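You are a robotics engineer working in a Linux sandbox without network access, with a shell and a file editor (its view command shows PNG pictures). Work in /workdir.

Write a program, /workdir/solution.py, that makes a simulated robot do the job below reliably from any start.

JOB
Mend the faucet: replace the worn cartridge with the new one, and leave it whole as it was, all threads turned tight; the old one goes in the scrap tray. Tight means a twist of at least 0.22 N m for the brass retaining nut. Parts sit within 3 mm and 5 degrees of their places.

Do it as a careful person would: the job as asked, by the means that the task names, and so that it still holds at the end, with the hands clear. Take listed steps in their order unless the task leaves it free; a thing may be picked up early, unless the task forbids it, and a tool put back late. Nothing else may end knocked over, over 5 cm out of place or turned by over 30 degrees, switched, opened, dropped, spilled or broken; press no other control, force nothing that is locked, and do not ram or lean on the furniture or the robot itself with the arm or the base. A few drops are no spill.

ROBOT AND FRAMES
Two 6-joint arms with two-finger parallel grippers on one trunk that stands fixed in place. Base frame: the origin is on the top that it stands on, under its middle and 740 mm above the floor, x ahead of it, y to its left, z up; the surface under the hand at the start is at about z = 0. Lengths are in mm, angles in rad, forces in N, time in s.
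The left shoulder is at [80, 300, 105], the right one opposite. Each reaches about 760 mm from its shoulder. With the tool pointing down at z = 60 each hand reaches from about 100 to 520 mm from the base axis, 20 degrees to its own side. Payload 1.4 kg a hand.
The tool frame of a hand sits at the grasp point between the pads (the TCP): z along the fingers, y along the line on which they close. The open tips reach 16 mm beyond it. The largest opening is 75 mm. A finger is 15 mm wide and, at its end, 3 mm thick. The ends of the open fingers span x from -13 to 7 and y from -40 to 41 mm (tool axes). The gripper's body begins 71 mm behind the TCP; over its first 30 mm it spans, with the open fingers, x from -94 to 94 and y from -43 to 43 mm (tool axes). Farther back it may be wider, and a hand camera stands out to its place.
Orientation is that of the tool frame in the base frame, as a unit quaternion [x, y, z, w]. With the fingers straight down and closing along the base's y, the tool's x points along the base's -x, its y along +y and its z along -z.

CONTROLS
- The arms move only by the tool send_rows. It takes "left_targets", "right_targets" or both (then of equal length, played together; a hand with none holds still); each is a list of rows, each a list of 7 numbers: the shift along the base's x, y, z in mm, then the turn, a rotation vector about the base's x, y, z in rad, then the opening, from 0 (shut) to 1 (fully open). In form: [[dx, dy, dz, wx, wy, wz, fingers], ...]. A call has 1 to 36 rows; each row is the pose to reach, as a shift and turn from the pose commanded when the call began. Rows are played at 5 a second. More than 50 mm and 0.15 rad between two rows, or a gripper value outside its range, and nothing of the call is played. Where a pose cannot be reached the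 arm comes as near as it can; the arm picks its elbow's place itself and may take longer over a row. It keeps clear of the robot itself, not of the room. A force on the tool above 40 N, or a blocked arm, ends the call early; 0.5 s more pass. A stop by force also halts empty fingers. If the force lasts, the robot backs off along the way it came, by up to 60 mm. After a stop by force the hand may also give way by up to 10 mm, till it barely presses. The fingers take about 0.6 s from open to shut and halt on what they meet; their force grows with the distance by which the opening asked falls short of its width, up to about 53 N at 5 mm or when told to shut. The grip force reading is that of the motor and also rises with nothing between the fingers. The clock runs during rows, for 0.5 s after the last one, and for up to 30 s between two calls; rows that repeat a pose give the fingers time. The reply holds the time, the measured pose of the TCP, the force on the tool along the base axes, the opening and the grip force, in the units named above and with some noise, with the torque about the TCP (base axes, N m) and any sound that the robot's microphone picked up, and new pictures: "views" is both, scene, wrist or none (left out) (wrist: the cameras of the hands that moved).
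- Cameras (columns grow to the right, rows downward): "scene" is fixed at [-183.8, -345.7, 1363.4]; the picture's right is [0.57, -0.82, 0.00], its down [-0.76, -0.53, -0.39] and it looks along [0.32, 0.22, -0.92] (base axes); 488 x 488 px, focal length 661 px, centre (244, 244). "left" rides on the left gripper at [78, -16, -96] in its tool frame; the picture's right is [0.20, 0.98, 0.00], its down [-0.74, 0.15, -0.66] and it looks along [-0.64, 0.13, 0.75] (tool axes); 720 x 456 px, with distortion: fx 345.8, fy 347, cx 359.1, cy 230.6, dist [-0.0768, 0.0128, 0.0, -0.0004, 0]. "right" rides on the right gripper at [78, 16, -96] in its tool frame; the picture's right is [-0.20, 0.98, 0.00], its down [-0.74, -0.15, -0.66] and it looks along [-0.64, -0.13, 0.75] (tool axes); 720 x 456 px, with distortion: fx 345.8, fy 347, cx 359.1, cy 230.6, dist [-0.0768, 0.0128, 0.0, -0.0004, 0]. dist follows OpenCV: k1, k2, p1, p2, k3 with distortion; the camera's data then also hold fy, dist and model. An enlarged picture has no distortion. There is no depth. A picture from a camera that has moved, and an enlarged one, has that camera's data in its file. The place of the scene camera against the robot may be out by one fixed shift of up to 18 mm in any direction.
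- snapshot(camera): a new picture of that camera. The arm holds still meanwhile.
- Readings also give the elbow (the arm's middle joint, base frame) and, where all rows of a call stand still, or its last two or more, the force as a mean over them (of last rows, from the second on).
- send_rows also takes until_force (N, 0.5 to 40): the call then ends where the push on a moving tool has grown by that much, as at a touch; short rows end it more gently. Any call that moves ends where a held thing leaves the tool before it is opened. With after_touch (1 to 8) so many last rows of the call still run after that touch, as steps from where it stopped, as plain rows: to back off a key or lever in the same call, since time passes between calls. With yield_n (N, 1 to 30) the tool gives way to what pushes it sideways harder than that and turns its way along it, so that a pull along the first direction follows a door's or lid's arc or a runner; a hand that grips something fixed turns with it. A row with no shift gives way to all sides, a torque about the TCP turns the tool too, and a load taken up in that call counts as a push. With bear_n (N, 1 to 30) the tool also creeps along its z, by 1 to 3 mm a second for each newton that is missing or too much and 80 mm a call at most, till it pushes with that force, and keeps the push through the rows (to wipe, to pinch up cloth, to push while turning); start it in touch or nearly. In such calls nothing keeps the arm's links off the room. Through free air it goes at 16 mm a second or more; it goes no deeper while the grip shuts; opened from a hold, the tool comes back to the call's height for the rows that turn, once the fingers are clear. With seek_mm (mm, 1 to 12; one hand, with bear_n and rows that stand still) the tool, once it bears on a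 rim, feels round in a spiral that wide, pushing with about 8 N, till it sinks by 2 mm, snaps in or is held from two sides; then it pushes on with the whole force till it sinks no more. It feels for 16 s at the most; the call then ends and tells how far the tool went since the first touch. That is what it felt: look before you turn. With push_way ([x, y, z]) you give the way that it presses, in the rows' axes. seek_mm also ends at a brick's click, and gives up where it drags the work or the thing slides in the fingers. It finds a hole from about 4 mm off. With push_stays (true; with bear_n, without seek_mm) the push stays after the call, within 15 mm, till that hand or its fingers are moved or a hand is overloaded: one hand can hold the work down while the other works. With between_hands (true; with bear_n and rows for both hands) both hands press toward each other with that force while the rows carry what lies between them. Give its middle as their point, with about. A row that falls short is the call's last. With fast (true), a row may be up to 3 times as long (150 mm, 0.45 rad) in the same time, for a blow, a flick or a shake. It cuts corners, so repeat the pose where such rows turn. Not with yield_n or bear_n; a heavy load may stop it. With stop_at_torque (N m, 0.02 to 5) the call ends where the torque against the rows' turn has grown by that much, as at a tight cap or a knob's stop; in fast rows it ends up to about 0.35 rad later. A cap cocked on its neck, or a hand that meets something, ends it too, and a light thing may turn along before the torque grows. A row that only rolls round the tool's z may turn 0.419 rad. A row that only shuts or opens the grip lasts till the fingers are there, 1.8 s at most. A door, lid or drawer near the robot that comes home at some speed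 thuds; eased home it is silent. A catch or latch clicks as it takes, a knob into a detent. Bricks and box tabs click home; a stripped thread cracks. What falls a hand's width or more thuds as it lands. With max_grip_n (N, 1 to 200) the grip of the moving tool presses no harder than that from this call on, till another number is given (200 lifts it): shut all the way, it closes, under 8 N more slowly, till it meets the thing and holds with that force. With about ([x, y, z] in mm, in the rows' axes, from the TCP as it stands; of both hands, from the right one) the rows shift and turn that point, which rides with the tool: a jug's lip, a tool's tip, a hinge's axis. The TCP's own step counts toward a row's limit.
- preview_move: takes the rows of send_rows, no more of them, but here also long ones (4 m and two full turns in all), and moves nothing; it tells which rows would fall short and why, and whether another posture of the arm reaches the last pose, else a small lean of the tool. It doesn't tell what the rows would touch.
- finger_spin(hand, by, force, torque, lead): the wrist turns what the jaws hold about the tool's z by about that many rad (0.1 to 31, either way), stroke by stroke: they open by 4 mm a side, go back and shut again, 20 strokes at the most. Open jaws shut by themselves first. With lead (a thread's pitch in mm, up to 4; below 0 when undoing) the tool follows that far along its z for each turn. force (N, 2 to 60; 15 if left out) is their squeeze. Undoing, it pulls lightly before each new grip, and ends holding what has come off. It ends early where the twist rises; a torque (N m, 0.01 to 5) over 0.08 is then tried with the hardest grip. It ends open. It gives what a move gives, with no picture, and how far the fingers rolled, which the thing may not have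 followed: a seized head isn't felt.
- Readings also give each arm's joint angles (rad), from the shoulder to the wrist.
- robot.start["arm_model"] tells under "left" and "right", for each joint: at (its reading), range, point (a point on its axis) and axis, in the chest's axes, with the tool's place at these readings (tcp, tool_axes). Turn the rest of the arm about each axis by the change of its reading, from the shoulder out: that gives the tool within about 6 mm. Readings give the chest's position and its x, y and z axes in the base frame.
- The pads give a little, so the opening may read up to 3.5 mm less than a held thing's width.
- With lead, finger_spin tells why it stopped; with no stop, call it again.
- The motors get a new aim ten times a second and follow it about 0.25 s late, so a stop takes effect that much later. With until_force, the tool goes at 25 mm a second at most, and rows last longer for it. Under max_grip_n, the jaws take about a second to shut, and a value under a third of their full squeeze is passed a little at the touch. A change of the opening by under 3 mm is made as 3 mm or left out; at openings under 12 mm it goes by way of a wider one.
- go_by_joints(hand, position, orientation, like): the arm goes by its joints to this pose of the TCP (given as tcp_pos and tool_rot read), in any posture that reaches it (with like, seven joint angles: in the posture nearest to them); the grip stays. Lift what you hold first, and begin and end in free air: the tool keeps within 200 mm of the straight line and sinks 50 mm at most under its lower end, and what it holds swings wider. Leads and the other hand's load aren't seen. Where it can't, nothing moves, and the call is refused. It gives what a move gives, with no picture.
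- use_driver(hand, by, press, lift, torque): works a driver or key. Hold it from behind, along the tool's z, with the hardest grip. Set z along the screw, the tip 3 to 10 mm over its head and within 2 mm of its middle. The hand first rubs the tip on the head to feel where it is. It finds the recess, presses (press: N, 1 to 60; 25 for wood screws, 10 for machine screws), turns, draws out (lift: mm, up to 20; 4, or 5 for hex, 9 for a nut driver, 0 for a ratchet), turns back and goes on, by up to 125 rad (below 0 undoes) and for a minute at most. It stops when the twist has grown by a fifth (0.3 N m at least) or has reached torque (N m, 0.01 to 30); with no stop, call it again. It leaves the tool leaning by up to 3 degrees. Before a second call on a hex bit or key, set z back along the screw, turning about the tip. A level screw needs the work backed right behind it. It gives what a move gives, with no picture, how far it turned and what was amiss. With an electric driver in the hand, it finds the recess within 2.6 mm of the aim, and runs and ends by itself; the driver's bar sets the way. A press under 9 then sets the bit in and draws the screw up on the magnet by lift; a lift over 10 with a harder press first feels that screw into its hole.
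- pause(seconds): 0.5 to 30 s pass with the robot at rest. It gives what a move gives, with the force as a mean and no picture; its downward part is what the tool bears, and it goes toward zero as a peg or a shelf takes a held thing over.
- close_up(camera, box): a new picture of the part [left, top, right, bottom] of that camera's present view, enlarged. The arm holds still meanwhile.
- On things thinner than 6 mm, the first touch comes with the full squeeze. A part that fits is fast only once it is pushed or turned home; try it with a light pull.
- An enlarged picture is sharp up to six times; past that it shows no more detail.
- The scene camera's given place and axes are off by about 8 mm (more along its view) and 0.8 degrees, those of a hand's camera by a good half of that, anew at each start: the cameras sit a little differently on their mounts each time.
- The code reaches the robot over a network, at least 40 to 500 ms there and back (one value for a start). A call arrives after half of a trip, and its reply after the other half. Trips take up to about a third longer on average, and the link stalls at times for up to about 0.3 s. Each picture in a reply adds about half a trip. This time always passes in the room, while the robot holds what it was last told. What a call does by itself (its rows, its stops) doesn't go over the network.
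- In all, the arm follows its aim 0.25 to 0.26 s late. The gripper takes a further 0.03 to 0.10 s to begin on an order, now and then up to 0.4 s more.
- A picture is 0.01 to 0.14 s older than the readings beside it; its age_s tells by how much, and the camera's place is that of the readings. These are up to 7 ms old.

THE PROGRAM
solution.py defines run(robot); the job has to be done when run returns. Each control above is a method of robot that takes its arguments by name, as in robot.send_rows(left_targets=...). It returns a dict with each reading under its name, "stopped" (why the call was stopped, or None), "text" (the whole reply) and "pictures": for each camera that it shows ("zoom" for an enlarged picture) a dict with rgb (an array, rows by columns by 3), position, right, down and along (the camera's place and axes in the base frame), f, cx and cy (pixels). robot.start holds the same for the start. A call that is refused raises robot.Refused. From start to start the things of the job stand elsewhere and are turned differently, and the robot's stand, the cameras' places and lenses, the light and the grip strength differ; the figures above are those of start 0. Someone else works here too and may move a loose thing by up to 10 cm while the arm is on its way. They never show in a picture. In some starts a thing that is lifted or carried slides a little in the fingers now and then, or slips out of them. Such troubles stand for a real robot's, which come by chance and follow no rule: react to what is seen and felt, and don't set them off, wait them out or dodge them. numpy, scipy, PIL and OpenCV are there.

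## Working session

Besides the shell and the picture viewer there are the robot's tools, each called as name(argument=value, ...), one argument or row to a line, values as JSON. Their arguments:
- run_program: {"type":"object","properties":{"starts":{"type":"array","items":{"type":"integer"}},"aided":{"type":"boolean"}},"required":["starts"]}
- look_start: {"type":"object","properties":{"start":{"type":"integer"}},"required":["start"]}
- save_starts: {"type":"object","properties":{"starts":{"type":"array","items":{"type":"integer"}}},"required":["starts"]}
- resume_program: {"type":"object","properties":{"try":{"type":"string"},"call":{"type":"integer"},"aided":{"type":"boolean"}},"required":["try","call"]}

Start 0 reads:
t: 0.0
left_tcp_pos: [399.5, 293.7, 115.6]
left_tool_rot: [0.001, 1.0, -0.007, -0.001]
left_ft_force: [-0.8, 0.6, 1.0]
left_torque: [0.0, 0.0, 0.02]
left_opening: 75.0
left_gripper_force: 0.1
left_joint angles: [0.01, 0.436, 0.0, 1.328, 1.377, 1.557, 0.009]
left_elbow: [192.0, 299.2, 343.9]
right_tcp_pos: [398.6, -294.9, 121.3]
right_tool_rot: [0.002, 1.0, 0.005, -0.01]
right_ft_force: [0.0, 0.2, 0.8]
right_torque: [0.0, -0.04, 0.0]
right_opening: 75.0
right_gripper_force: 0.0
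right_joint angles: [0.009, 0.456, 0.0, 1.285, 1.424, 1.56, 0.012]
right_elbow: [196.0, -299.0, 341.9]
chest position: [-0.1, -0.0, 105.0]
chest axes: [[1.0, 0.0, 0.0], [0.0, 1.0, 0.0], [0.0, 0.0, 1.0]]
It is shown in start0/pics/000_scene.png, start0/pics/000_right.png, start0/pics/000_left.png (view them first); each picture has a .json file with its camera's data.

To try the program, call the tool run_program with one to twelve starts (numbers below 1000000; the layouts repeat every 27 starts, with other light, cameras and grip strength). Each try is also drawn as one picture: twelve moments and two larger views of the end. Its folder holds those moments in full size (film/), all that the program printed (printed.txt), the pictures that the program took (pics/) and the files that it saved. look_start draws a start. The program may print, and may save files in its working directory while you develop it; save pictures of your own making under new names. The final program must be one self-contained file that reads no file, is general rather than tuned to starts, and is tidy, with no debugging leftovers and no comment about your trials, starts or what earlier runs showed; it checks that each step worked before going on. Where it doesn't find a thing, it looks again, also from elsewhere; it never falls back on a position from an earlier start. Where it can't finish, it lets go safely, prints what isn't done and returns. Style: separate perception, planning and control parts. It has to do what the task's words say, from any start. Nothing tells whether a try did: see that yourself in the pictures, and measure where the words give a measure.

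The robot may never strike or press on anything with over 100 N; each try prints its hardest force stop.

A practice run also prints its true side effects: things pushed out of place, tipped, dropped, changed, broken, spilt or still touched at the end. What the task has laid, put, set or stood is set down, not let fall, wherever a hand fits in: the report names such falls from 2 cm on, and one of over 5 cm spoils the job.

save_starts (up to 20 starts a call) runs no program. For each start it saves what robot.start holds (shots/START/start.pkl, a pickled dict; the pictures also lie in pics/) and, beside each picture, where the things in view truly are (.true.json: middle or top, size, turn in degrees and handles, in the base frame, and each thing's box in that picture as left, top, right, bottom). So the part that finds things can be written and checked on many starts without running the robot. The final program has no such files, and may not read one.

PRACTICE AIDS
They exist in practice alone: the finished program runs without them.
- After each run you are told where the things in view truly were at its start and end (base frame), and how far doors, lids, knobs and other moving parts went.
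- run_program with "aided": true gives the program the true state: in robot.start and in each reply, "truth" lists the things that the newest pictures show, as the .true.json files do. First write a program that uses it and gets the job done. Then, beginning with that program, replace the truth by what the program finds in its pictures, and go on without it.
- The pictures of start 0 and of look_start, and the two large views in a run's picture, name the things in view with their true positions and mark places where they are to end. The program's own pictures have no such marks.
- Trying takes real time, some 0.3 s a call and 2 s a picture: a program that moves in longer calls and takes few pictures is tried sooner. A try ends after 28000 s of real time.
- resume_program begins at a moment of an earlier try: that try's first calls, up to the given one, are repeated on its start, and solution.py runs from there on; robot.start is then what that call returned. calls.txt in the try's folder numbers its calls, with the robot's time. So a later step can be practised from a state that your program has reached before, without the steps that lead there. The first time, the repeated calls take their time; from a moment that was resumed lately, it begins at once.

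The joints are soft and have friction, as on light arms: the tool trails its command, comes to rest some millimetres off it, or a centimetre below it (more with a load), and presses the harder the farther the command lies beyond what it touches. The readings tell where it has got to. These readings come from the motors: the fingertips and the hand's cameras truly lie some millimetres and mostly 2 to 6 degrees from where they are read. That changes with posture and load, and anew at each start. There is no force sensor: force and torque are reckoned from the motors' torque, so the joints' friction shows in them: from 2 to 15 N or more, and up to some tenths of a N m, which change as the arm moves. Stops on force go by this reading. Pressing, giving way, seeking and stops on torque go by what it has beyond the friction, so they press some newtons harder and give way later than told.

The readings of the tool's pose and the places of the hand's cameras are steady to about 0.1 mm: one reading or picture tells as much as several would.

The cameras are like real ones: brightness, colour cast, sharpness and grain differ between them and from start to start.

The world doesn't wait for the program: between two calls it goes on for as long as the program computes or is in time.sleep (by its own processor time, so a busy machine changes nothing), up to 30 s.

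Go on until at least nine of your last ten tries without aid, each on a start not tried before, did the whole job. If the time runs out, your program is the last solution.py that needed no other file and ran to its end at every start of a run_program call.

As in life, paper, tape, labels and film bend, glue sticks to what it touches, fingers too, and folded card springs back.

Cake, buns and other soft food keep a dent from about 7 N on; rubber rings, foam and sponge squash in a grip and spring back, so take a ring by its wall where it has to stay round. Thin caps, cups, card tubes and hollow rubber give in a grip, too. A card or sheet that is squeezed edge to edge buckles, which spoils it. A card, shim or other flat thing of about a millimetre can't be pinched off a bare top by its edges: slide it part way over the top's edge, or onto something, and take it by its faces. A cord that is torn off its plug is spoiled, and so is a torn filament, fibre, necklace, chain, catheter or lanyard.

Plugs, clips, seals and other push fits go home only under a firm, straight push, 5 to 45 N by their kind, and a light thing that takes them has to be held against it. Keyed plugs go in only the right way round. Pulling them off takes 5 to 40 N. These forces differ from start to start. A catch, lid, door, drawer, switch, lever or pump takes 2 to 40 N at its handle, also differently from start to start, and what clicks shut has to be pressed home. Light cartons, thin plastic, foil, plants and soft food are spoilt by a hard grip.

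```bash
cd /workdir; ls -laR . | head -50; cat start0/pics/*.json; nproc; free -g; python3 -V
```

```text
.:
total 16
drwxr-xr-x  4 agent agent 4096 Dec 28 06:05 .
drwxr-xr-x 22 root  root  4096 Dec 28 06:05 ..
drwxr-xr-x  2 agent agent 4096 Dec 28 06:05 pics
drwxr-xr-x  3 agent agent 4096 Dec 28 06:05 start0

./pics:
total 8
drwxr-xr-x 2 agent agent 4096 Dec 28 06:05 .
drwxr-xr-x 4 agent agent 4096 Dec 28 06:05 ..

./start0:
total 12
drwxr-xr-x 3 agent agent 4096 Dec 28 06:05 .
drwxr-xr-x 4 agent agent 4096 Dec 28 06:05 ..
drwxr-xr-x 2 agent agent 4096 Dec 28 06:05 pics

./start0/pics:
total 1056
drwxr-xr-x 2 agent agent   4096 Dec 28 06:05 .
drwxr-xr-x 3 agent agent   4096 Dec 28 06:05 ..
-rw-r--r-- 1 agent agent    272 Jan  1  1970 000_left.json
-rw-r--r-- 1 agent agent 336294 Jan  1  1970 000_left.png
-rw-r--r-- 1 agent agent    270 Jan  1  1970 000_right.json
-rw-r--r-- 1 agent agent 348816 Jan  1  1970 000_right.png
-rw-r--r-- 1 agent agent    197 Jan  1  1970 000_scene.json
-rw-r--r-- 1 agent agent 366800 Jan  1  1970 000_scene.png
{"position": [322.1, 279.1, 212.1], "right": [-0.2027, 0.9791, -0.0127], "down": [0.7403, 0.1618, 0.6525], "along": [0.6409, 0.1229, -0.7576], "f": 345.8, "cx": 359.1, "cy": 230.6, "fy": 347.0, "dist": [-0.0768, 0.0128, 0.0, -0.0004, 0], "model": "radial", "age_s": 0.042}{"position": [323.4, -279.0, 219.3], "right": [0.205, 0.9787, 0.0063], "down": [0.7529, -0.1618, 0.638], "along": [0.6254, -0.126, -0.7701], "f": 345.8, "cx": 359.1, "cy": 230.6, "fy": 347.0, "dist": [-0.0768, 0.0128, 0.0, -0.0004, 0], "model": "radial", "age_s": 0.032}{"position": [-183.8, -345.7, 1363.4], "right": [0.5709, -0.821, 0.0], "down": [-0.7557, -0.5255, -0.3908], "along": [0.3209, 0.2231, -0.9205], "f": 660.7, "cx": 244.0, "cy": 244.0, "age_s": 0.074}2
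               total        used        free      shared  buff/cache   available
Mem:               3           0           3           0           0           3
Swap:              0           0           0
Python 3.13.15
```

View /workdir/start0/pics/000_scene.png

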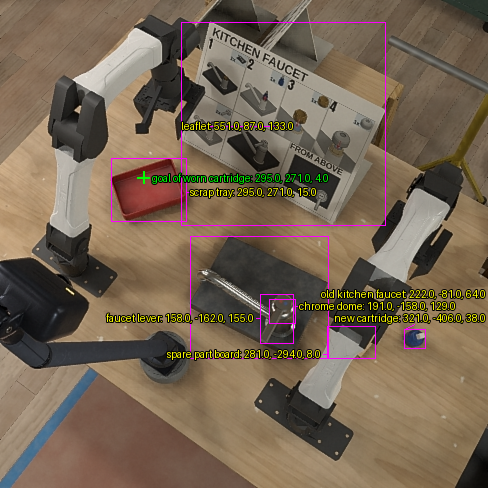

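View /workdir/start0/pics/000_left.png

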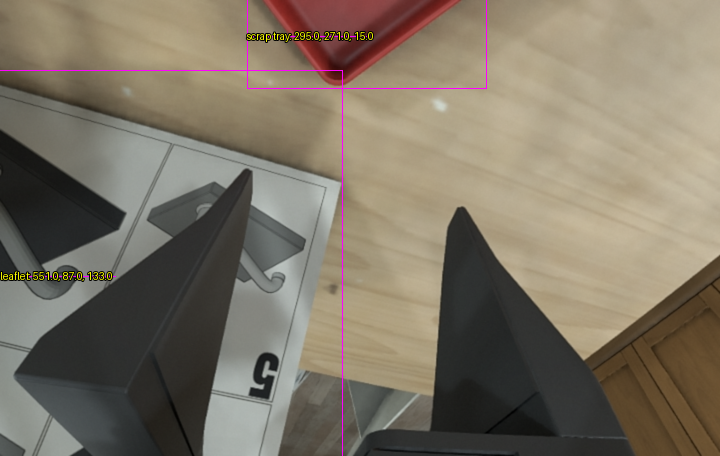

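View /workdir/start0/pics/000_right.png

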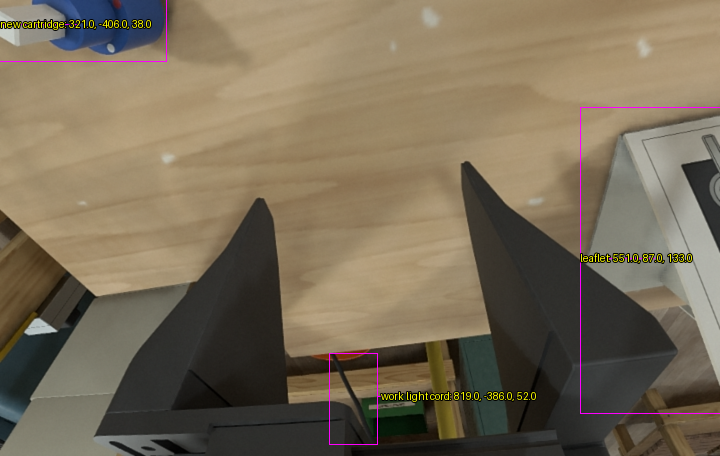

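save_starts(
  starts=[0,1,2,3,4,5,6,7,8,9,10,11,12,13,14,15,16,17,18,19],
)

```text
shots/0: start.pkl, pics/000_scene.true.json, pics/000_right.true.json, pics/000_left.true.json
shots/1: start.pkl, pics/000_scene.true.json, pics/000_right.true.json, pics/000_left.true.json
shots/2: start.pkl, pics/000_scene.true.json, pics/000_right.true.json, pics/000_left.true.json
shots/3: start.pkl, pics/000_scene.true.json, pics/000_right.true.json, pics/000_left.true.json
shots/4: start.pkl, pics/000_scene.true.json, pics/000_right.true.json, pics/000_left.true.json
shots/5: start.pkl, pics/000_scene.true.json, pics/000_right.true.json, pics/000_left.true.json
shots/6: start.pkl, pics/000_scene.true.json, pics/000_right.true.json, pics/000_left.true.json
shots/7: start.pkl, pics/000_scene.true.json, pics/000_right.true.json, pics/000_left.true.json
shots/8: start.pkl, pics/000_scene.true.json, pics/000_right.true.json, pics/000_left.true.json
shots/9: start.pkl, pics/000_scene.true.json, pics/000_right.true.json, pics/000_left.true.json
shots/10: start.pkl, pics/000_scene.true.json, pics/000_right.true.json, pics/000_left.true.json
shots/11: start.pkl, pics/000_scene.true.json, pics/000_right.true.json, pics/000_left.true.json
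shots/12: start.pkl, pics/000_scene.true.json, pics/000_right.true.json, pics/000_left.true.json
shots/13: start.pkl, pics/000_scene.true.json, pics/000_right.true.json, pics/000_left.true.json
shots/14: start.pkl, pics/000_scene.true.json, pics/000_right.true.json, pics/000_left.true.json
shots/15: start.pkl, pics/000_scene.true.json, pics/000_right.true.json, pics/000_left.true.json
shots/16: start.pkl, pics/000_scene.true.json, pics/000_right.true.json, pics/000_left.true.json
shots/17: start.pkl, pics/000_scene.true.json, pics/000_right.true.json, pics/000_left.true.json
shots/18: start.pkl, pics/000_scene.true.json, pics/000_right.true.json, pics/000_left.true.json
shots/19: start.pkl, pics/000_scene.true.json, pics/000_right.true.json, pics/000_left.true.json
```

save_starts(
  starts=[20,21,22,23,24,25,26],
)

```text
shots/20: start.pkl, pics/000_scene.true.json, pics/000_right.true.json, pics/000_left.true.json
shots/21: start.pkl, pics/000_scene.true.json, pics/000_right.true.json, pics/000_left.true.json
shots/22: start.pkl, pics/000_scene.true.json, pics/000_right.true.json, pics/000_left.true.json
shots/23: start.pkl, pics/000_scene.true.json, pics/000_right.true.json, pics/000_left.true.json
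shots/24: start.pkl, pics/000_scene.true.json, pics/000_right.true.json, pics/000_left.true.json
shots/25: start.pkl, pics/000_scene.true.json, pics/000_right.true.json, pics/000_left.true.json
shots/26: start.pkl, pics/000_scene.true.json, pics/000_right.true.json, pics/000_left.true.json
```

```bash
cd /workdir; ls -R shots/0; cat shots/0/pics/000_scene.true.json; echo; python3 -c "
import pickle
d=pickle.load(open('shots/0/start.pkl','rb'))
for k,v in d.items():
    if k=='pictures':
        for c,p in v.items(): print(c,{a:(b if a!='rgb' else b.shape) for a,b in p.items()})
    else: print(k,':',v)
"
```

```text
shots/0:
pics
start.pkl

shots/0/pics:
000_left.json
000_left.png
000_left.true.json
000_right.json
000_right.png
000_right.true.json
000_scene.json
000_scene.png
000_scene.true.json
{"time_s": 0.0, "things": [{"name": "old kitchen faucet", "centre": [222.0, -81.0, 64.0], "size": [245.0, 180.0, 127.0], "yaw": -83.0, "tilt": 0, "foot_top_z": [0.0, 127.0], "box": [190, 236, 328, 358]}, {"name": "new cartridge", "centre": [321.0, -406.0, 38.0], "size": [34.0, 34.0, 79.0], "yaw": -43.0, "tilt": 10, "foot_top_z": [-4.0, 80.0], "box": [404, 329, 425, 348]}, {"name": "chrome dome", "centre": [191.0, -158.0, 129.0], "size": [50.0, 50.0, 28.0], "yaw": -83.0, "tilt": 0, "foot_top_z": [115.0, 143.0], "box": [269, 299, 295, 323]}, {"name": "faucet lever", "centre": [158.0, -162.0, 155.0], "size": [36.0, 103.0, 23.0], "yaw": -83.0, "tilt": 0, "foot_top_z": [144.0, 167.0], "box": [260, 294, 293, 343]}, {"name": "faucet scrap", "top": [295.0, 271.0, 4.0], "size": [104.0, 144.0], "yaw": -125.0}, {"name": "scrap tray", "centre": [295.0, 271.0, 15.0], "size": [110.0, 150.0, 30.0], "yaw": -125.0, "tilt": 0, "foot_top_z": [0.0, 30.0], "box": [111, 158, 186, 221]}, {"name": "spare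 part board", "centre": [281.0, -294.0, 8.0], "size": [90.0, 90.0, 15.0], "yaw": -99.0, "tilt": 0, "foot_top_z": [0.0, 15.0], "box": [327, 326, 375, 358]}, {"name": "leaflet", "centre": [551.0, 87.0, 133.0], "size": [420.0, 193.0, 265.0], "yaw": -89.0, "tilt": 0, "foot_top_z": [0.0, 265.0], "box": [181, 22, 385, 225]}, {"name": "work light cord", "centre": [819.0, -386.0, 52.0], "corners": [[702.0, -496.0, -170.0], [702.0, -496.0, -170.0], [943.0, -280.0, 290.0], [943.0, -280.0, 290.0]], "top_z": 297.0}]}
stopped : None
text : t: 0.0
left_tcp_pos: [399.5, 293.7, 115.6]
left_tool_rot: [0.001, 1.0, -0.007, -0.001]
left_ft_force: [-0.8, 0.6, 1.0]
left_torque: [0.0, 0.0, 0.02]
left_opening: 75.0
left_gripper_force: 0.1
left_joint angles: [0.01, 0.436, 0.0, 1.328, 1.377, 1.557, 0.009]
left_elbow: [192.0, 299.2, 343.9]
right_tcp_pos: [398.6, -294.9, 121.3]
right_tool_rot: [0.002, 1.0, 0.005, -0.01]
right_ft_force: [0.0, 0.2, 0.8]
right_torque: [0.0, -0.04, 0.0]
right_opening: 75.0
right_gripper_force: 0.0
right_joint angles: [0.009, 0.456, 0.0, 1.285, 1.424, 1.56, 0.012]
right_elbow: [196.0, -299.0, 341.9]
chest position: [-0.1, -0.0, 105.0]
chest axes: [[1.0, 0.0, 0.0], [0.0, 1.0, 0.0], [0.0, 0.0, 1.0]]
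t : 0.0
left_tcp_pos : [399.5, 293.7, 115.6]
left_tool_rot : [0.001, 1.0, -0.007, -0.001]
left_ft_force : [-0.8, 0.6, 1.0]
left_torque : [0.0, 0.0, 0.02]
left_opening : 75.0
left_gripper_force : 0.1
left_joint angles : [0.01, 0.436, 0.0, 1.328, 1.377, 1.557, 0.009]
left_elbow : [192.0, 299.2, 343.9]
right_tcp_pos : [398.6, -294.9, 121.3]
right_tool_rot : [0.002, 1.0, 0.005, -0.01]
right_ft_force : [0.0, 0.2, 0.8]
right_torque : [0.0, -0.04, 0.0]
right_opening : 75.0
right_gripper_force : 0.0
right_joint angles : [0.009, 0.456, 0.0, 1.285, 1.424, 1.56, 0.012]
right_elbow : [196.0, -299.0, 341.9]
chest position : [-0.1, -0.0, 105.0]
chest axes : [[1.0, 0.0, 0.0], [0.0, 1.0, 0.0], [0.0, 0.0, 1.0]]
scene {'position': array([-183.8, -345.7, 1363.4]), 'right': array([ 0.5709, -0.821 ,  0.    ]), 'down': array([-0.7557, -0.5255, -0.3908]), 'along': array([ 0.3209,  0.2231, -0.9205]), 'f': 660.7, 'cx': 244.0, 'cy': 244.0, 'age_s': 0.074, 'rgb': (488, 488, 3)}
right {'position': array([ 323.4, -279. ,  219.3]), 'right': array([0.205 , 0.9787, 0.0063]), 'down': array([ 0.7529, -0.1618,  0.638 ]), 'along': array([ 0.6254, -0.126 , -0.7701]), 'f': 345.8, 'cx': 359.1, 'cy': 230.6, 'fy': 347.0, 'dist': array([-0.0768,  0.0128,  0.    , -0.0004,  0.    ]), 'model': 'radial', 'age_s': 0.032, 'rgb': (456, 720, 3)}
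left {'position': array([322.1, 279.1, 212.1]), 'right': array([-0.2027,  0.9791, -0.0127]), 'down': array([0.7403, 0.1618, 0.6525]), 'along': array([ 0.6409,  0.1229, -0.7576]), 'f': 345.8, 'cx': 359.1, 'cy': 230.6, 'fy': 347.0, 'dist': array([-0.0768,  0.0128,  0.    , -0.0004,  0.    ]), 'model': 'radial', 'age_s': 0.042, 'rgb': (456, 720, 3)}
arm_model : {'left': {'at': [0.01047, 0.4372, 0.00017, 1.32767, 1.37741, 1.55648, 0.00925], 'range': [[-2.58309, 3.01942], [-1.53589, 2.05949], [0.0, 0.0], [0.03491, 3.05433], [-1.53589, 1.53589], [0.03491, 3.10669], [-2.05949, 2.05949]], 'point': [[60.0, 300.0, -40.9], [80.0, 299.8, 0.0], [80.0, 299.8, 0.0], [191.8, 298.6, 239.2], [443.7, 295.9, 250.8], [483.2, 295.6, 176.8], [443.6, 295.5, 141.5]], 'axis': [[0.0, 0.0, -1.0], [0.0105, 0.9999, 0.0], [0.0, 0.0, 0.0], [0.0105, 0.9999, 0.0], [0.0105, 0.9999, 0.0], [0.9999, -0.0105, -0.0008], [0.0009, 0.0142, 0.9999]], 'slides': [False, False, False, False, False, False, False], 'tcp': [399.5, 293.7, 10.6], 'tool_axes': [[-1.0, 0.0012, 0.0009], [0.0012, 0.9999, -0.0142], [-0.0009, -0.0142, -0.9999]]}, 'right': {'at': [0.0089, 0.45483, 0.0, 1.28404, 1.42367, 1.56032, 0.01169], 'range': [[-2.58309, 3.01942], [-1.53589, 2.05949], [0.0, 0.0], [0.03491, 3.05433], [-1.53589, 1.53589], [0.03491, 3.10669], [-2.05949, 2.05949]], 'point': [[60.0, -300.0, -40.9], [80.0, -299.8, 0.0], [80.0, -299.8, 0.0], [196.0, -298.8, 237.2], [447.5, -296.5, 255.4], [485.5, -296.2, 180.6], [445.3, -296.2, 146.1]], 'axis': [[0.0, 0.0, 1.0], [-0.0089, 1.0, 0.0], [0.0, 0.0, 0.0], [-0.0089, 1.0, 0.0], [-0.0089, 1.0, 0.0], [-0.9997, -0.0089, 0.0208], [-0.0208, 0.0103, -0.9997]], 'slides': [False, False, False, False, False, False, False], 'tcp': [398.5, -294.7, 16.1], 'tool_axes': [[-0.9998, 0.0027, 0.0209], [0.0029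, 0.9999, 0.0103], [-0.0208, 0.0103, -0.9997]]}}
```

```bash
cd /workdir; python3 -c "
import json
for s in range(27):
    d=json.load(open(f'shots/{s}/pics/000_scene.true.json'))
    print('---',s)
    for t in d['things']:
        print('  ',t['name'],t.get('centre',t.get('top')),t.get('size'),t.get('yaw'),t.get('tilt'),t.get('foot_top_z'))
"
python3 -c "
from PIL import Image
import pickle
for k in range(3):
    W=Image.new('RGB',(488*3,488*3))
    for i in range(9):
        d=pickle.load(open(f'/workdir/shots/{k*9+i}/start.pkl','rb'))
        W.paste(Image.fromarray(d['pictures']['scene']['rgb']),(488*(i%3),488*(i//3)))
    W.save(f'/workdir/m{k}.png')
"
```

```text
--- 0
   old kitchen faucet [222.0, -81.0, 64.0] [245.0, 180.0, 127.0] -83.0 0 [0.0, 127.0]
   new cartridge [321.0, -406.0, 38.0] [34.0, 34.0, 79.0] -43.0 10 [-4.0, 80.0]
   chrome dome [191.0, -158.0, 129.0] [50.0, 50.0, 28.0] -83.0 0 [115.0, 143.0]
   faucet lever [158.0, -162.0, 155.0] [36.0, 103.0, 23.0] -83.0 0 [144.0, 167.0]
   faucet scrap [295.0, 271.0, 4.0] [104.0, 144.0] -125.0 None None
   scrap tray [295.0, 271.0, 15.0] [110.0, 150.0, 30.0] -125.0 0 [0.0, 30.0]
   spare part board [281.0, -294.0, 8.0] [90.0, 90.0, 15.0] -99.0 0 [0.0, 15.0]
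   leaflet [551.0, 87.0, 133.0] [420.0, 193.0, 265.0] -89.0 0 [0.0, 265.0]
   work light cord [819.0, -386.0, 52.0] None None None None
--- 1
   old kitchen faucet [229.0, 94.0, 64.0] [245.0, 180.0, 127.0] -138.0 0 [0.0, 127.0]
   new cartridge [336.0, -241.0, 38.0] [34.0, 34.0, 79.0] 95.0 10 [-4.0, 80.0]
   chrome dome [148.0, 76.0, 129.0] [50.0, 50.0, 28.0] -138.0 0 [115.0, 143.0]
   faucet lever [126.0, 101.0, 155.0] [36.0, 103.0, 23.0] -138.0 0 [144.0, 167.0]
   faucet scrap [344.0, 377.0, 4.0] [104.0, 144.0] -103.0 None None
   scrap tray [344.0, 377.0, 15.0] [110.0, 150.0, 30.0] -103.0 0 [0.0, 30.0]
   spare part board [268.0, -138.0, 8.0] [90.0, 90.0, 15.0] -87.0 0 [0.0, 15.0]
   leaflet [554.0, 85.0, 133.0] [420.0, 193.0, 265.0] -91.0 0 [0.0, 265.0]
   work light cord [819.0, -236.0, 52.0] None None None None
--- 2
   old kitchen faucet [212.0, 82.0, 64.0] [245.0, 180.0, 127.0] -63.0 0 [0.0, 127.0]
   new cartridge [361.0, -193.0, 38.0] [34.0, 34.0, 79.0] -11.0 10 [-4.0, 80.0]
   chrome dome [209.0, -1.0, 129.0] [50.0, 50.0, 28.0] -63.0 0 [115.0, 143.0]
   faucet lever [179.0, -16.0, 155.0] [36.0, 103.0, 23.0] -63.0 0 [144.0, 167.0]
   faucet scrap [267.0, 437.0, 4.0] [104.0, 144.0] -55.0 None None
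   scrap tray [267.0, 437.0, 15.0] [110.0, 150.0, 30.0] -55.0 0 [0.0, 30.0]
   leaflet [550.0, 123.0, 133.0] [420.0, 193.0, 265.0] -91.0 0 [0.0, 265.0]
   spare part board [265.0, -149.0, 8.0] [90.0, 90.0, 15.0] -76.0 0 [0.0, 15.0]
   work light cord [819.0, -286.0, 52.0] None None None None
--- 3
   old kitchen faucet [302.0, -64.0, 64.0] [245.0, 180.0, 127.0] -113.0 0 [0.0, 127.0]
   new cartridge [387.0, -229.0, 17.0] [34.0, 34.0, 79.0] -4.0 90 [-5.0, 40.0]
   chrome dome [237.0, -115.0, 129.0] [50.0, 50.0, 28.0] -113.0 0 [115.0, 143.0]
   faucet lever [206.0, -102.0, 155.0] [36.0, 103.0, 23.0] -113.0 0 [144.0, 167.0]
   faucet scrap [339.0, 250.0, 4.0] [104.0, 144.0] -81.0 None None
   scrap tray [339.0, 250.0, 15.0] [110.0, 150.0, 30.0] -81.0 0 [0.0, 30.0]
   spare part board [326.0, -325.0, 8.0] [90.0, 90.0, 15.0] -110.0 0 [0.0, 15.0]
   leaflet [551.0, -83.0, 133.0] [420.0, 193.0, 265.0] -90.0 0 [0.0, 265.0]
   work light cord [819.0, -436.0, 52.0] None None None None
--- 4
   old kitchen faucet [219.0, -30.0, 64.0] [245.0, 180.0, 127.0] -73.0 0 [0.0, 127.0]
   new cartridge [367.0, -324.0, 18.0] [34.0, 34.0, 79.0] 73.0 90 [-3.0, 39.0]
   chrome dome [202.0, -111.0, 129.0] [50.0, 50.0, 28.0] -73.0 0 [115.0, 143.0]
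   faucet lever [170.0, -121.0, 155.0] [36.0, 103.0, 23.0] -73.0 0 [144.0, 167.0]
   faucet scrap [288.0, 294.0, 4.0] [104.0, 144.0] -98.0 None None
   scrap tray [288.0, 294.0, 15.0] [110.0, 150.0, 30.0] -98.0 0 [0.0, 30.0]
   spare part board [267.0, -270.0, 8.0] [90.0, 90.0, 15.0] -101.0 0 [0.0, 15.0]
   leaflet [550.0, -20.0, 133.0] [420.0, 193.0, 265.0] -91.0 0 [0.0, 265.0]
   work light cord [819.0, -436.0, 52.0] None None None None
--- 5
   old kitchen faucet [240.0, 74.0, 64.0] [245.0, 180.0, 127.0] -62.0 0 [0.0, 127.0]
   new cartridge [310.0, -237.0, 38.0] [34.0, 34.0, 79.0] -76.0 10 [-4.0, 80.0]
   chrome dome [238.0, -9.0, 129.0] [50.0, 50.0, 28.0] -62.0 0 [115.0, 143.0]
   faucet lever [209.0, -24.0, 155.0] [36.0, 103.0, 23.0] -62.0 0 [144.0, 167.0]
   faucet scrap [346.0, 484.0, 4.0] [104.0, 144.0] -120.0 None None
   spare part board [373.0, -158.0, 8.0] [90.0, 90.0, 15.0] -88.0 0 [0.0, 15.0]
   scrap tray [346.0, 484.0, 15.0] [110.0, 150.0, 30.0] -120.0 0 [0.0, 30.0]
   leaflet [547.0, 118.0, 133.0] [420.0, 193.0, 265.0] -87.0 0 [0.0, 265.0]
   work light cord [819.0, -236.0, 52.0] None None None None
--- 6
   old kitchen faucet [223.0, -13.0, 64.0] [245.0, 180.0, 127.0] -115.0 0 [0.0, 127.0]
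   new cartridge [266.0, -473.0, 17.0] [34.0, 34.0, 79.0] 12.0 90 [-5.0, 40.0]
   chrome dome [156.0, -62.0, 129.0] [50.0, 50.0, 28.0] -115.0 0 [115.0, 143.0]
   faucet lever [126.0, -47.0, 155.0] [36.0, 103.0, 23.0] -115.0 0 [144.0, 167.0]
   faucet scrap [251.0, 237.0, 4.0] [104.0, 144.0] -64.0 None None
   leaflet [497.0, -223.0, 133.0] [420.0, 193.0, 265.0] -92.0 0 [0.0, 265.0]
   scrap tray [251.0, 237.0, 15.0] [110.0, 150.0, 30.0] -64.0 0 [0.0, 30.0]
   spare part board [263.0, -369.0, 8.0] [90.0, 90.0, 15.0] -78.0 0 [0.0, 15.0]
--- 7
   old kitchen faucet [251.0, -109.0, 64.0] [245.0, 180.0, 127.0] -87.0 0 [0.0, 127.0]
   new cartridge [363.0, -450.0, 17.0] [34.0, 34.0, 79.0] 20.0 90 [-7.0, 41.0]
   chrome dome [214.0, -183.0, 129.0] [50.0, 50.0, 28.0] -87.0 0 [115.0, 143.0]
   faucet lever [181.0, -184.0, 155.0] [36.0, 103.0, 23.0] -87.0 0 [144.0, 167.0]
   faucet scrap [287.0, 254.0, 4.0] [104.0, 144.0] -77.0 None None
   scrap tray [287.0, 254.0, 15.0] [110.0, 150.0, 30.0] -77.0 0 [0.0, 30.0]
   spare part board [280.0, -361.0, 8.0] [90.0, 90.0, 15.0] -63.0 0 [0.0, 15.0]
   leaflet [545.0, 7.0, 133.0] [420.0, 193.0, 265.0] -94.0 0 [0.0, 265.0]
   work light cord [819.0, -386.0, 52.0] None None None None
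--- 8
   old kitchen faucet [280.0, 68.0, 64.0] [245.0, 180.0, 127.0] -128.0 0 [0.0, 127.0]
   new cartridge [273.0, -197.0, 38.0] [34.0, 34.0, 79.0] -149.0 10 [-4.0, 80.0]
   chrome dome [204.0, 36.0, 129.0] [50.0, 50.0, 28.0] -128.0 0 [115.0, 143.0]
   faucet lever [178.0, 57.0, 155.0] [36.0, 103.0, 23.0] -128.0 0 [144.0, 167.0]
   faucet scrap [316.0, 354.0, 4.0] [104.0, 144.0] -104.0 None None
   spare part board [349.0, -323.0, 8.0] [90.0, 90.0, 15.0] -80.0 0 [0.0, 15.0]
   scrap tray [316.0, 354.0, 15.0] [110.0, 150.0, 30.0] -104.0 0 [0.0, 30.0]
   leaflet [554.0, -19.0, 133.0] [420.0, 193.0, 265.0] -89.0 0 [0.0, 265.0]
   work light cord [819.0, -386.0, 52.0] None None None None
--- 9
   old kitchen faucet [261.0, -147.0, 64.0] [245.0, 180.0, 127.0] -108.0 0 [0.0, 127.0]
   new cartridge [440.0, -350.0, 17.0] [34.0, 34.0, 79.0] 98.0 90 [0.0, 34.0]
   chrome dome [201.0, -204.0, 129.0] [50.0, 50.0, 28.0] -108.0 0 [115.0, 143.0]
   faucet lever [169.0, -194.0, 155.0] [36.0, 103.0, 23.0] -108.0 0 [144.0, 167.0]
   faucet scrap [262.0, 251.0, 4.0] [104.0, 144.0] -73.0 None None
   spare part board [339.0, -394.0, 8.0] [90.0, 90.0, 15.0] -80.0 0 [0.0, 15.0]
   scrap tray [262.0, 251.0, 15.0] [110.0, 150.0, 30.0] -73.0 0 [0.0, 30.0]
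   leaflet [544.0, -9.0, 133.0] [420.0, 193.0, 265.0] -87.0 0 [0.0, 265.0]
   work light cord [819.0, -436.0, 52.0] None None None None
--- 10
   old kitchen faucet [279.0, -68.0, 64.0] [245.0, 180.0, 127.0] -46.0 0 [0.0, 127.0]
   new cartridge [365.0, -317.0, 17.0] [34.0, 34.0, 79.0] -78.0 90 [0.0, 34.0]
   chrome dome [300.0, -148.0, 129.0] [50.0, 50.0, 28.0] -46.0 0 [115.0, 143.0]
   faucet lever [276.0, -171.0, 155.0] [36.0, 103.0, 23.0] -46.0 0 [144.0, 167.0]
   faucet scrap [340.0, 228.0, 4.0] [104.0, 144.0] -105.0 None None
   scrap tray [340.0, 228.0, 15.0] [110.0, 150.0, 30.0] -105.0 0 [0.0, 30.0]
   spare part board [260.0, -312.0, 8.0] [90.0, 90.0, 15.0] -88.0 0 [0.0, 15.0]
   leaflet [547.0, 48.0, 133.0] [420.0, 193.0, 265.0] -92.0 0 [0.0, 265.0]
   work light cord [819.0, -386.0, 52.0] None None None None
--- 11
   old kitchen faucet [265.0, 19.0, 64.0] [245.0, 180.0, 127.0] -71.0 0 [0.0, 127.0]
   new cartridge [421.0, -185.0, 18.0] [34.0, 34.0, 79.0] -56.0 90 [-7.0, 42.0]
   chrome dome [251.0, -63.0, 129.0] [50.0, 50.0, 28.0] -71.0 0 [115.0, 143.0]
   faucet lever [220.0, -74.0, 155.0] [36.0, 103.0, 23.0] -71.0 0 [144.0, 167.0]
   faucet scrap [333.0, 438.0, 4.0] [104.0, 144.0] -58.0 None None
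   spare part board [327.0, -225.0, 8.0] [90.0, 90.0, 15.0] -84.0 0 [0.0, 15.0]
   scrap tray [333.0, 438.0, 15.0] [110.0, 150.0, 30.0] -58.0 0 [0.0, 30.0]
   leaflet [554.0, 164.0, 133.0] [420.0, 193.0, 265.0] -89.0 0 [0.0, 265.0]
   work light cord [819.0, -286.0, 52.0] None None None None
--- 12
   old kitchen faucet [245.0, 38.0, 64.0] [245.0, 180.0, 127.0] -72.0 0 [0.0, 127.0]
   new cartridge [385.0, -207.0, 38.0] [34.0, 34.0, 79.0] 110.0 10 [-4.0, 80.0]
   chrome dome [229.0, -44.0, 129.0] [50.0, 50.0, 28.0] -72.0 0 [115.0, 143.0]
   faucet lever [198.0, -54.0, 155.0] [36.0, 103.0, 23.0] -72.0 0 [144.0, 167.0]
   faucet scrap [277.0, 324.0, 4.0] [104.0, 144.0] -81.0 None None
   scrap tray [277.0, 324.0, 15.0] [110.0, 150.0, 30.0] -81.0 0 [0.0, 30.0]
   spare part board [282.0, -188.0, 8.0] [90.0, 90.0, 15.0] -112.0 0 [0.0, 15.0]
   leaflet [552.0, 70.0, 133.0] [420.0, 193.0, 265.0] -89.0 0 [0.0, 265.0]
   work light cord [819.0, -336.0, 52.0] None None None None
--- 13
   old kitchen faucet [230.0, -99.0, 64.0] [245.0, 180.0, 127.0] -105.0 0 [0.0, 127.0]
   new cartridge [334.0, -361.0, 38.0] [34.0, 34.0, 79.0] -154.0 10 [-4.0, 80.0]
   chrome dome [172.0, -158.0, 129.0] [50.0, 50.0, 28.0] -105.0 0 [115.0, 143.0]
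   faucet lever [140.0, -150.0, 155.0] [36.0, 103.0, 23.0] -105.0 0 [144.0, 167.0]
   faucet scrap [372.0, 187.0, 4.0] [104.0, 144.0] -103.0 None None
   scrap tray [372.0, 187.0, 15.0] [110.0, 150.0, 30.0] -103.0 0 [0.0, 30.0]
   leaflet [545.0, -157.0, 133.0] [420.0, 193.0, 265.0] -90.0 0 [0.0, 265.0]
   spare part board [325.0, -475.0, 8.0] [90.0, 90.0, 15.0] -56.0 0 [0.0, 15.0]
--- 14
   old kitchen faucet [262.0, 90.0, 64.0] [245.0, 180.0, 127.0] -77.0 0 [0.0, 127.0]
   new cartridge [323.0, -329.0, 17.0] [34.0, 34.0, 79.0] -169.0 90 [-5.0, 40.0]
   chrome dome [239.0, 11.0, 129.0] [50.0, 50.0, 28.0] -77.0 0 [115.0, 143.0]
   faucet lever [206.0, 4.0, 155.0] [36.0, 103.0, 23.0] -77.0 0 [144.0, 167.0]
   faucet scrap [349.0, 313.0, 4.0] [104.0, 144.0] -95.0 None None
   scrap tray [349.0, 313.0, 15.0] [110.0, 150.0, 30.0] -95.0 0 [0.0, 30.0]
   spare part board [293.0, -214.0, 8.0] [90.0, 90.0, 15.0] -98.0 0 [0.0, 15.0]
   leaflet [544.0, 69.0, 133.0] [420.0, 193.0, 265.0] -91.0 0 [0.0, 265.0]
   work light cord [819.0, -336.0, 52.0] None None None None
--- 15
   old kitchen faucet [254.0, 35.0, 64.0] [245.0, 180.0, 127.0] -67.0 0 [0.0, 127.0]
   new cartridge [254.0, -331.0, 17.0] [34.0, 34.0, 79.0] -104.0 90 [0.0, 34.0]
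   chrome dome [245.0, -48.0, 129.0] [50.0, 50.0, 28.0] -67.0 0 [115.0, 143.0]
   faucet lever [215.0, -61.0, 155.0] [36.0, 103.0, 23.0] -67.0 0 [144.0, 167.0]
   faucet scrap [292.0, 292.0, 4.0] [104.0, 144.0] -115.0 None None
   scrap tray [292.0, 292.0, 15.0] [110.0, 150.0, 30.0] -115.0 0 [0.0, 30.0]
   spare part board [292.0, -224.0, 8.0] [90.0, 90.0, 15.0] -117.0 0 [0.0, 15.0]
   leaflet [540.0, 138.0, 133.0] [420.0, 193.0, 265.0] -92.0 0 [0.0, 265.0]
   work light cord [819.0, -286.0, 52.0] None None None None
--- 16
   old kitchen faucet [217.0, 37.0, 64.0] [245.0, 180.0, 127.0] -94.0 0 [0.0, 127.0]
   new cartridge [264.0, -145.0, 38.0] [34.0, 34.0, 79.0] 135.0 10 [-4.0, 80.0]
   chrome dome [172.0, -33.0, 129.0] [50.0, 50.0, 28.0] -94.0 0 [115.0, 143.0]
   faucet lever [138.0, -30.0, 155.0] [36.0, 103.0, 23.0] -94.0 0 [144.0, 167.0]
   faucet scrap [314.0, 350.0, 4.0] [104.0, 144.0] -102.0 None None
   spare part board [342.0, -240.0, 8.0] [90.0, 90.0, 15.0] -89.0 0 [0.0, 15.0]
   scrap tray [314.0, 350.0, 15.0] [110.0, 150.0, 30.0] -102.0 0 [0.0, 30.0]
   leaflet [550.0, 52.0, 133.0] [420.0, 193.0, 265.0] -92.0 0 [0.0, 265.0]
   work light cord [819.0, -336.0, 52.0] None None None None
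--- 17
   old kitchen faucet [230.0, -22.0, 64.0] [245.0, 180.0, 127.0] -62.0 0 [0.0, 127.0]
   new cartridge [344.0, -240.0, 38.0] [34.0, 34.0, 79.0] -125.0 10 [-4.0, 80.0]
   chrome dome [229.0, -105.0, 129.0] [50.0, 50.0, 28.0] -62.0 0 [115.0, 143.0]
   faucet lever [200.0, -121.0, 155.0] [36.0, 103.0, 23.0] -62.0 0 [144.0, 167.0]
   faucet scrap [279.0, 231.0, 4.0] [104.0, 144.0] -95.0 None None
   scrap tray [279.0, 231.0, 15.0] [110.0, 150.0, 30.0] -95.0 0 [0.0, 30.0]
   spare part board [261.0, -291.0, 8.0] [90.0, 90.0, 15.0] -89.0 0 [0.0, 15.0]
   leaflet [544.0, -55.0, 133.0] [420.0, 193.0, 265.0] -91.0 0 [0.0, 265.0]
   work light cord [819.0, -436.0, 52.0] None None None None
--- 18
   old kitchen faucet [213.0, 73.0, 64.0] [245.0, 180.0, 127.0] -141.0 0 [0.0, 127.0]
   new cartridge [321.0, -342.0, 38.0] [34.0, 34.0, 79.0] -115.0 10 [-4.0, 80.0]
   chrome dome [132.0, 59.0, 129.0] [50.0, 50.0, 28.0] -141.0 0 [115.0, 143.0]
   faucet lever [111.0, 85.0, 155.0] [36.0, 103.0, 23.0] -141.0 0 [144.0, 167.0]
   scrap tray [334.0, 329.0, 15.0] [110.0, 150.0, 30.0] -68.0 0 [0.0, 30.0]
   spare part board [266.0, -227.0, 8.0] [90.0, 90.0, 15.0] -63.0 0 [0.0, 15.0]
   leaflet [489.0, 16.0, 133.0] [420.0, 193.0, 265.0] -88.0 0 [0.0, 265.0]
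   work light cord [769.0, -386.0, 52.0] None None None None
--- 19
   old kitchen faucet [256.0, 86.0, 64.0] [245.0, 180.0, 127.0] -109.0 0 [0.0, 127.0]
   new cartridge [261.0, -173.0, 38.0] [34.0, 34.0, 79.0] -122.0 10 [-4.0, 80.0]
   chrome dome [194.0, 31.0, 129.0] [50.0, 50.0, 28.0] -109.0 0 [115.0, 143.0]
   faucet lever [163.0, 42.0, 155.0] [36.0, 103.0, 23.0] -109.0 0 [144.0, 167.0]
   faucet scrap [278.0, 374.0, 4.0] [104.0, 144.0] -114.0 None None
   spare part board [302.0, -272.0, 8.0] [90.0, 90.0, 15.0] -96.0 0 [0.0, 15.0]
   scrap tray [278.0, 374.0, 15.0] [110.0, 150.0, 30.0] -114.0 0 [0.0, 30.0]
   leaflet [552.0, 80.0, 133.0] [420.0, 193.0, 265.0] -88.0 0 [0.0, 265.0]
   work light cord [819.0, -336.0, 52.0] None None None None
--- 20
   old kitchen faucet [231.0, -10.0, 64.0] [245.0, 180.0, 127.0] -65.0 0 [0.0, 127.0]
   new cartridge [310.0, -289.0, 17.0] [34.0, 34.0, 79.0] 180.0 90 [0.0, 34.0]
   chrome dome [226.0, -93.0, 129.0] [50.0, 50.0, 28.0] -65.0 0 [115.0, 143.0]
   faucet lever [195.0, -107.0, 155.0] [36.0, 103.0, 23.0] -65.0 0 [144.0, 167.0]
   faucet scrap [319.0, 285.0, 4.0] [104.0, 144.0] -98.0 None None
   scrap tray [319.0, 285.0, 15.0] [110.0, 150.0, 30.0] -98.0 0 [0.0, 30.0]
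   spare part board [334.0, -398.0, 8.0] [90.0, 90.0, 15.0] -93.0 0 [0.0, 15.0]
   leaflet [542.0, 15.0, 133.0] [420.0, 193.0, 265.0] -86.0 0 [0.0, 265.0]
   work light cord [819.0, -436.0, 52.0] None None None None
--- 21
   old kitchen faucet [274.0, 99.0, 64.0] [245.0, 180.0, 127.0] -73.0 0 [0.0, 127.0]
   new cartridge [276.0, -134.0, 38.0] [34.0, 34.0, 79.0] 91.0 10 [-4.0, 80.0]
   chrome dome [257.0, 18.0, 129.0] [50.0, 50.0, 28.0] -73.0 0 [115.0, 143.0]
   faucet lever [225.0, 8.0, 155.0] [36.0, 103.0, 23.0] -73.0 0 [144.0, 167.0]
   faucet scrap [275.0, 415.0, 4.0] [104.0, 144.0] -90.0 None None
   scrap tray [275.0, 415.0, 15.0] [110.0, 150.0, 30.0] -90.0 0 [0.0, 30.0]
   leaflet [510.0, 100.0, 133.0] [420.0, 193.0, 265.0] -90.0 0 [0.0, 265.0]
   spare part board [210.0, -183.0, 8.0] [90.0, 90.0, 15.0] -80.0 0 [0.0, 15.0]
   work light cord [769.0, -286.0, 52.0] None None None None
--- 22
   old kitchen faucet [208.0, 65.0, 64.0] [245.0, 180.0, 127.0] -49.0 0 [0.0, 127.0]
   new cartridge [321.0, -239.0, 38.0] [34.0, 34.0, 79.0] -116.0 10 [-4.0, 80.0]
   chrome dome [225.0, -16.0, 129.0] [50.0, 50.0, 28.0] -49.0 0 [115.0, 143.0]
   faucet lever [200.0, -38.0, 155.0] [36.0, 103.0, 23.0] -49.0 0 [144.0, 167.0]
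   faucet scrap [329.0, 415.0, 4.0] [104.0, 144.0] -75.0 None None
   scrap tray [329.0, 415.0, 15.0] [110.0, 150.0, 30.0] -75.0 0 [0.0, 30.0]
   spare part board [266.0, -153.0, 8.0] [90.0, 90.0, 15.0] -90.0 0 [0.0, 15.0]
   leaflet [554.0, 115.0, 133.0] [420.0, 193.0, 265.0] -89.0 0 [0.0, 265.0]
   work light cord [819.0, -236.0, 52.0] None None None None
--- 23
   old kitchen faucet [227.0, -51.0, 64.0] [245.0, 180.0, 127.0] -132.0 0 [0.0, 127.0]
   new cartridge [247.0, -396.0, 38.0] [34.0, 34.0, 79.0] 161.0 10 [-4.0, 80.0]
   chrome dome [148.0, -78.0, 129.0] [50.0, 50.0, 28.0] -132.0 0 [115.0, 143.0]
   faucet lever [123.0, -55.0, 155.0] [36.0, 103.0, 23.0] -132.0 0 [144.0, 167.0]
   faucet scrap [354.0, 206.0, 4.0] [104.0, 144.0] -124.0 None None
   scrap tray [354.0, 206.0, 15.0] [110.0, 150.0, 30.0] -124.0 0 [0.0, 30.0]
   spare part board [290.0, -351.0, 8.0] [90.0, 90.0, 15.0] -112.0 0 [0.0, 15.0]
   leaflet [501.0, -130.0, 133.0] [420.0, 193.0, 265.0] -91.0 0 [0.0, 265.0]
--- 24
   old kitchen faucet [222.0, -89.0, 64.0] [245.0, 180.0, 127.0] -90.0 0 [0.0, 127.0]
   new cartridge [368.0, -309.0, 38.0] [34.0, 34.0, 79.0] 40.0 10 [-4.0, 80.0]
   chrome dome [182.0, -162.0, 129.0] [50.0, 50.0, 28.0] -90.0 0 [115.0, 143.0]
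   faucet lever [148.0, -162.0, 155.0] [36.0, 103.0, 23.0] -90.0 0 [144.0, 167.0]
   faucet scrap [298.0, 219.0, 4.0] [104.0, 144.0] -51.0 None None
   scrap tray [298.0, 219.0, 15.0] [110.0, 150.0, 30.0] -51.0 0 [0.0, 30.0]
   spare part board [258.0, -385.0, 8.0] [90.0, 90.0, 15.0] -101.0 0 [0.0, 15.0]
   leaflet [543.0, -64.0, 133.0] [420.0, 193.0, 265.0] -89.0 0 [0.0, 265.0]
   work light cord [819.0, -436.0, 52.0] None None None None
--- 25
   old kitchen faucet [212.0, -27.0, 64.0] [245.0, 180.0, 127.0] -96.0 0 [0.0, 127.0]
   new cartridge [285.0, -442.0, 38.0] [34.0, 34.0, 79.0] 9.0 10 [-4.0, 80.0]
   chrome dome [164.0, -95.0, 129.0] [50.0, 50.0, 28.0] -96.0 0 [115.0, 143.0]
   faucet lever [131.0, -91.0, 155.0] [36.0, 103.0, 23.0] -96.0 0 [144.0, 167.0]
   faucet scrap [386.0, 213.0, 4.0] [104.0, 144.0] -118.0 None None
   scrap tray [386.0, 213.0, 15.0] [110.0, 150.0, 30.0] -118.0 0 [0.0, 30.0]
   spare part board [292.0, -370.0, 8.0] [90.0, 90.0, 15.0] -106.0 0 [0.0, 15.0]
   leaflet [545.0, -163.0, 133.0] [420.0, 193.0, 265.0] -91.0 0 [0.0, 265.0]
   work light cord [819.0, -436.0, 52.0] None None None None
--- 26
   old kitchen faucet [336.0, -65.0, 64.0] [245.0, 180.0, 127.0] -83.0 0 [0.0, 127.0]
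   new cartridge [378.0, -305.0, 50.0] [34.0, 34.0, 79.0] 112.0 6 [8.0, 92.0]
   chrome dome [304.0, -141.0, 129.0] [50.0, 50.0, 28.0] -83.0 0 [115.0, 143.0]
   faucet lever [271.0, -145.0, 155.0] [36.0, 103.0, 23.0] -83.0 0 [144.0, 167.0]
   faucet scrap [257.0, 296.0, 4.0] [104.0, 144.0] -110.0 None None
   spare part board [389.0, -272.0, 8.0] [90.0, 90.0, 15.0] -115.0 0 [0.0, 15.0]
   scrap tray [257.0, 296.0, 15.0] [110.0, 150.0, 30.0] -110.0 0 [0.0, 30.0]
   leaflet [560.0, 50.0, 133.0] [420.0, 193.0, 265.0] -90.0 0 [0.0, 265.0]
   work light cord [819.0, -336.0, 52.0] None None None None
```

View /workdir/m0.png

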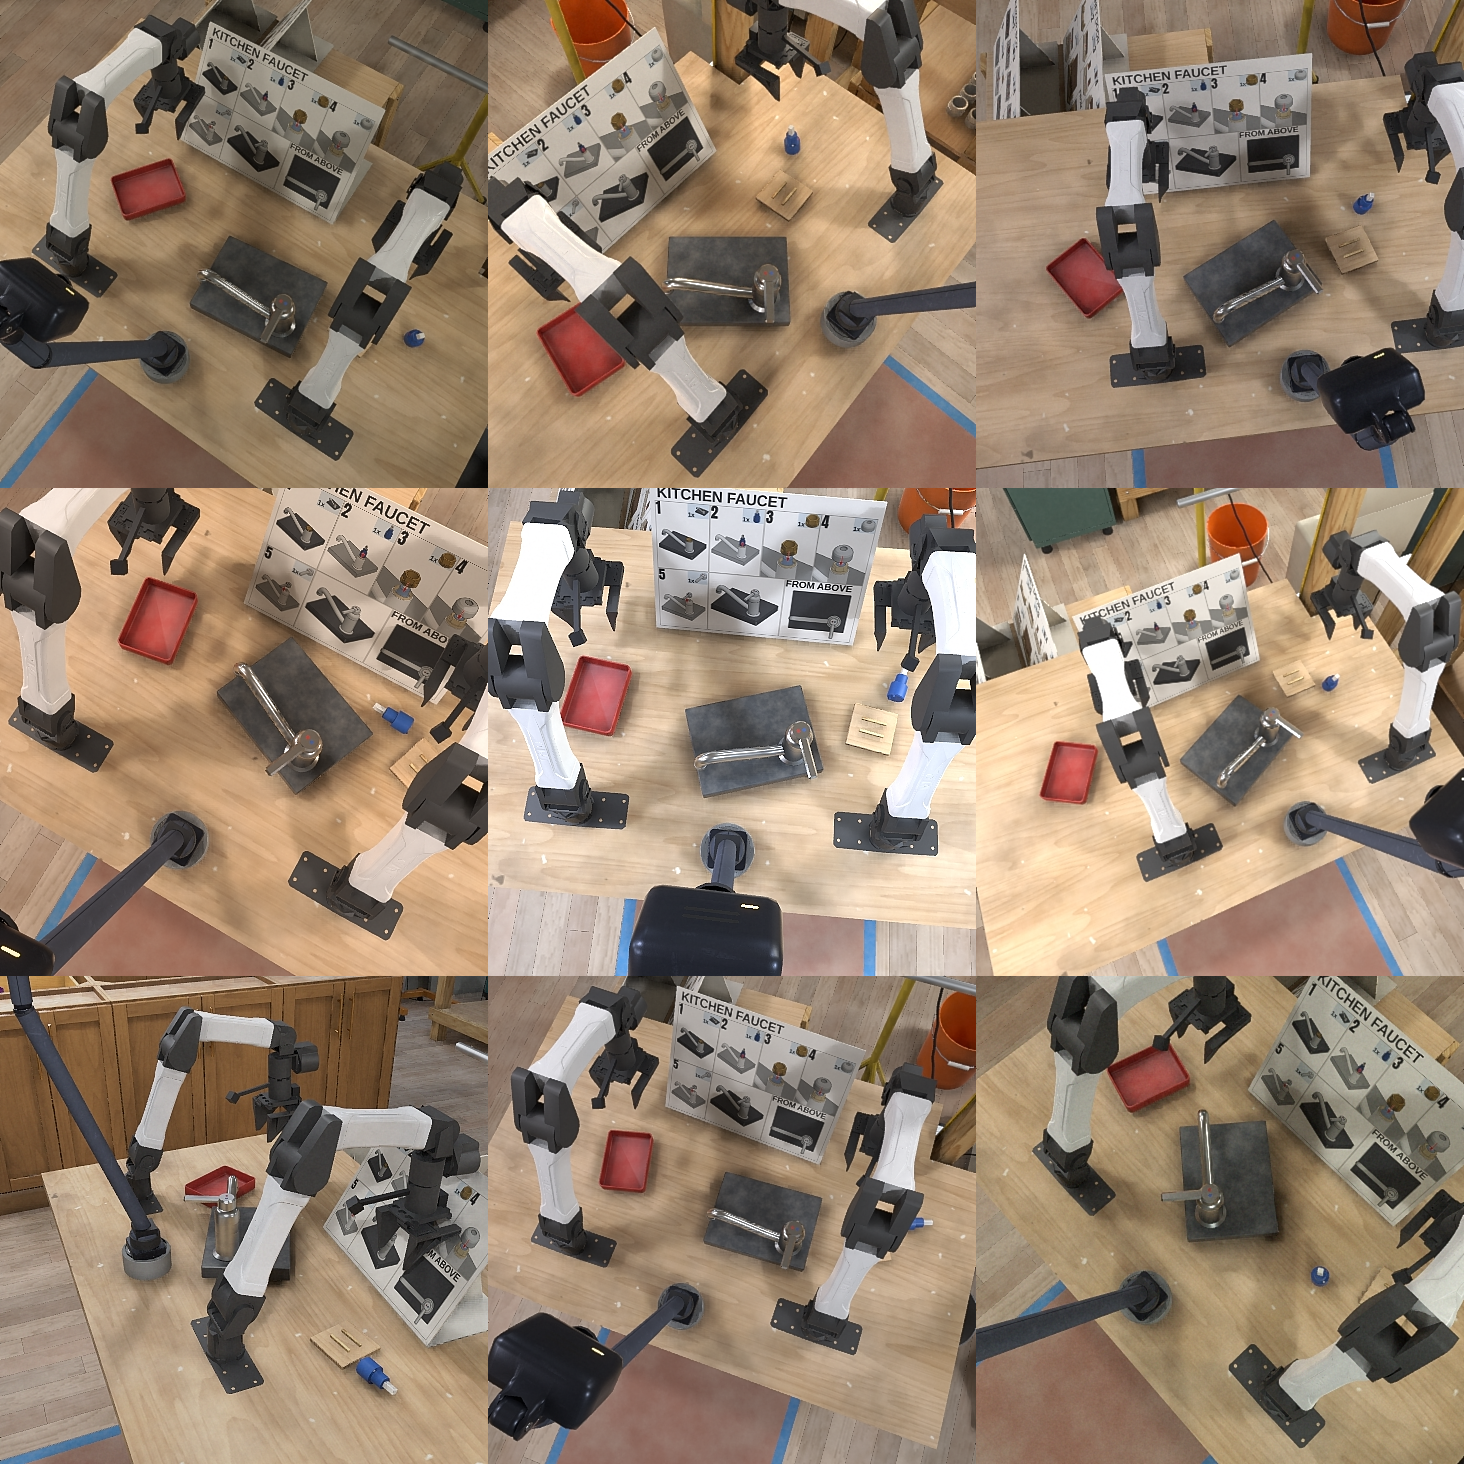

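```bash
cd /workdir; cat > solution.py <<'E'
import numpy as np, json
def run(robot):
    for box in ([160,0,280,120],[260,0,400,120],[160,50,280,170],[260,50,400,170],[190,190,350,320],[280,220,350,300],[350,170,440,280],[385,175,435,225]):
        r=robot.close_up(camera='scene',box=box)
        print(r['text'][:300], r['pictures']['zoom']['rgb'].shape)
E
```

```text
(no output)
```

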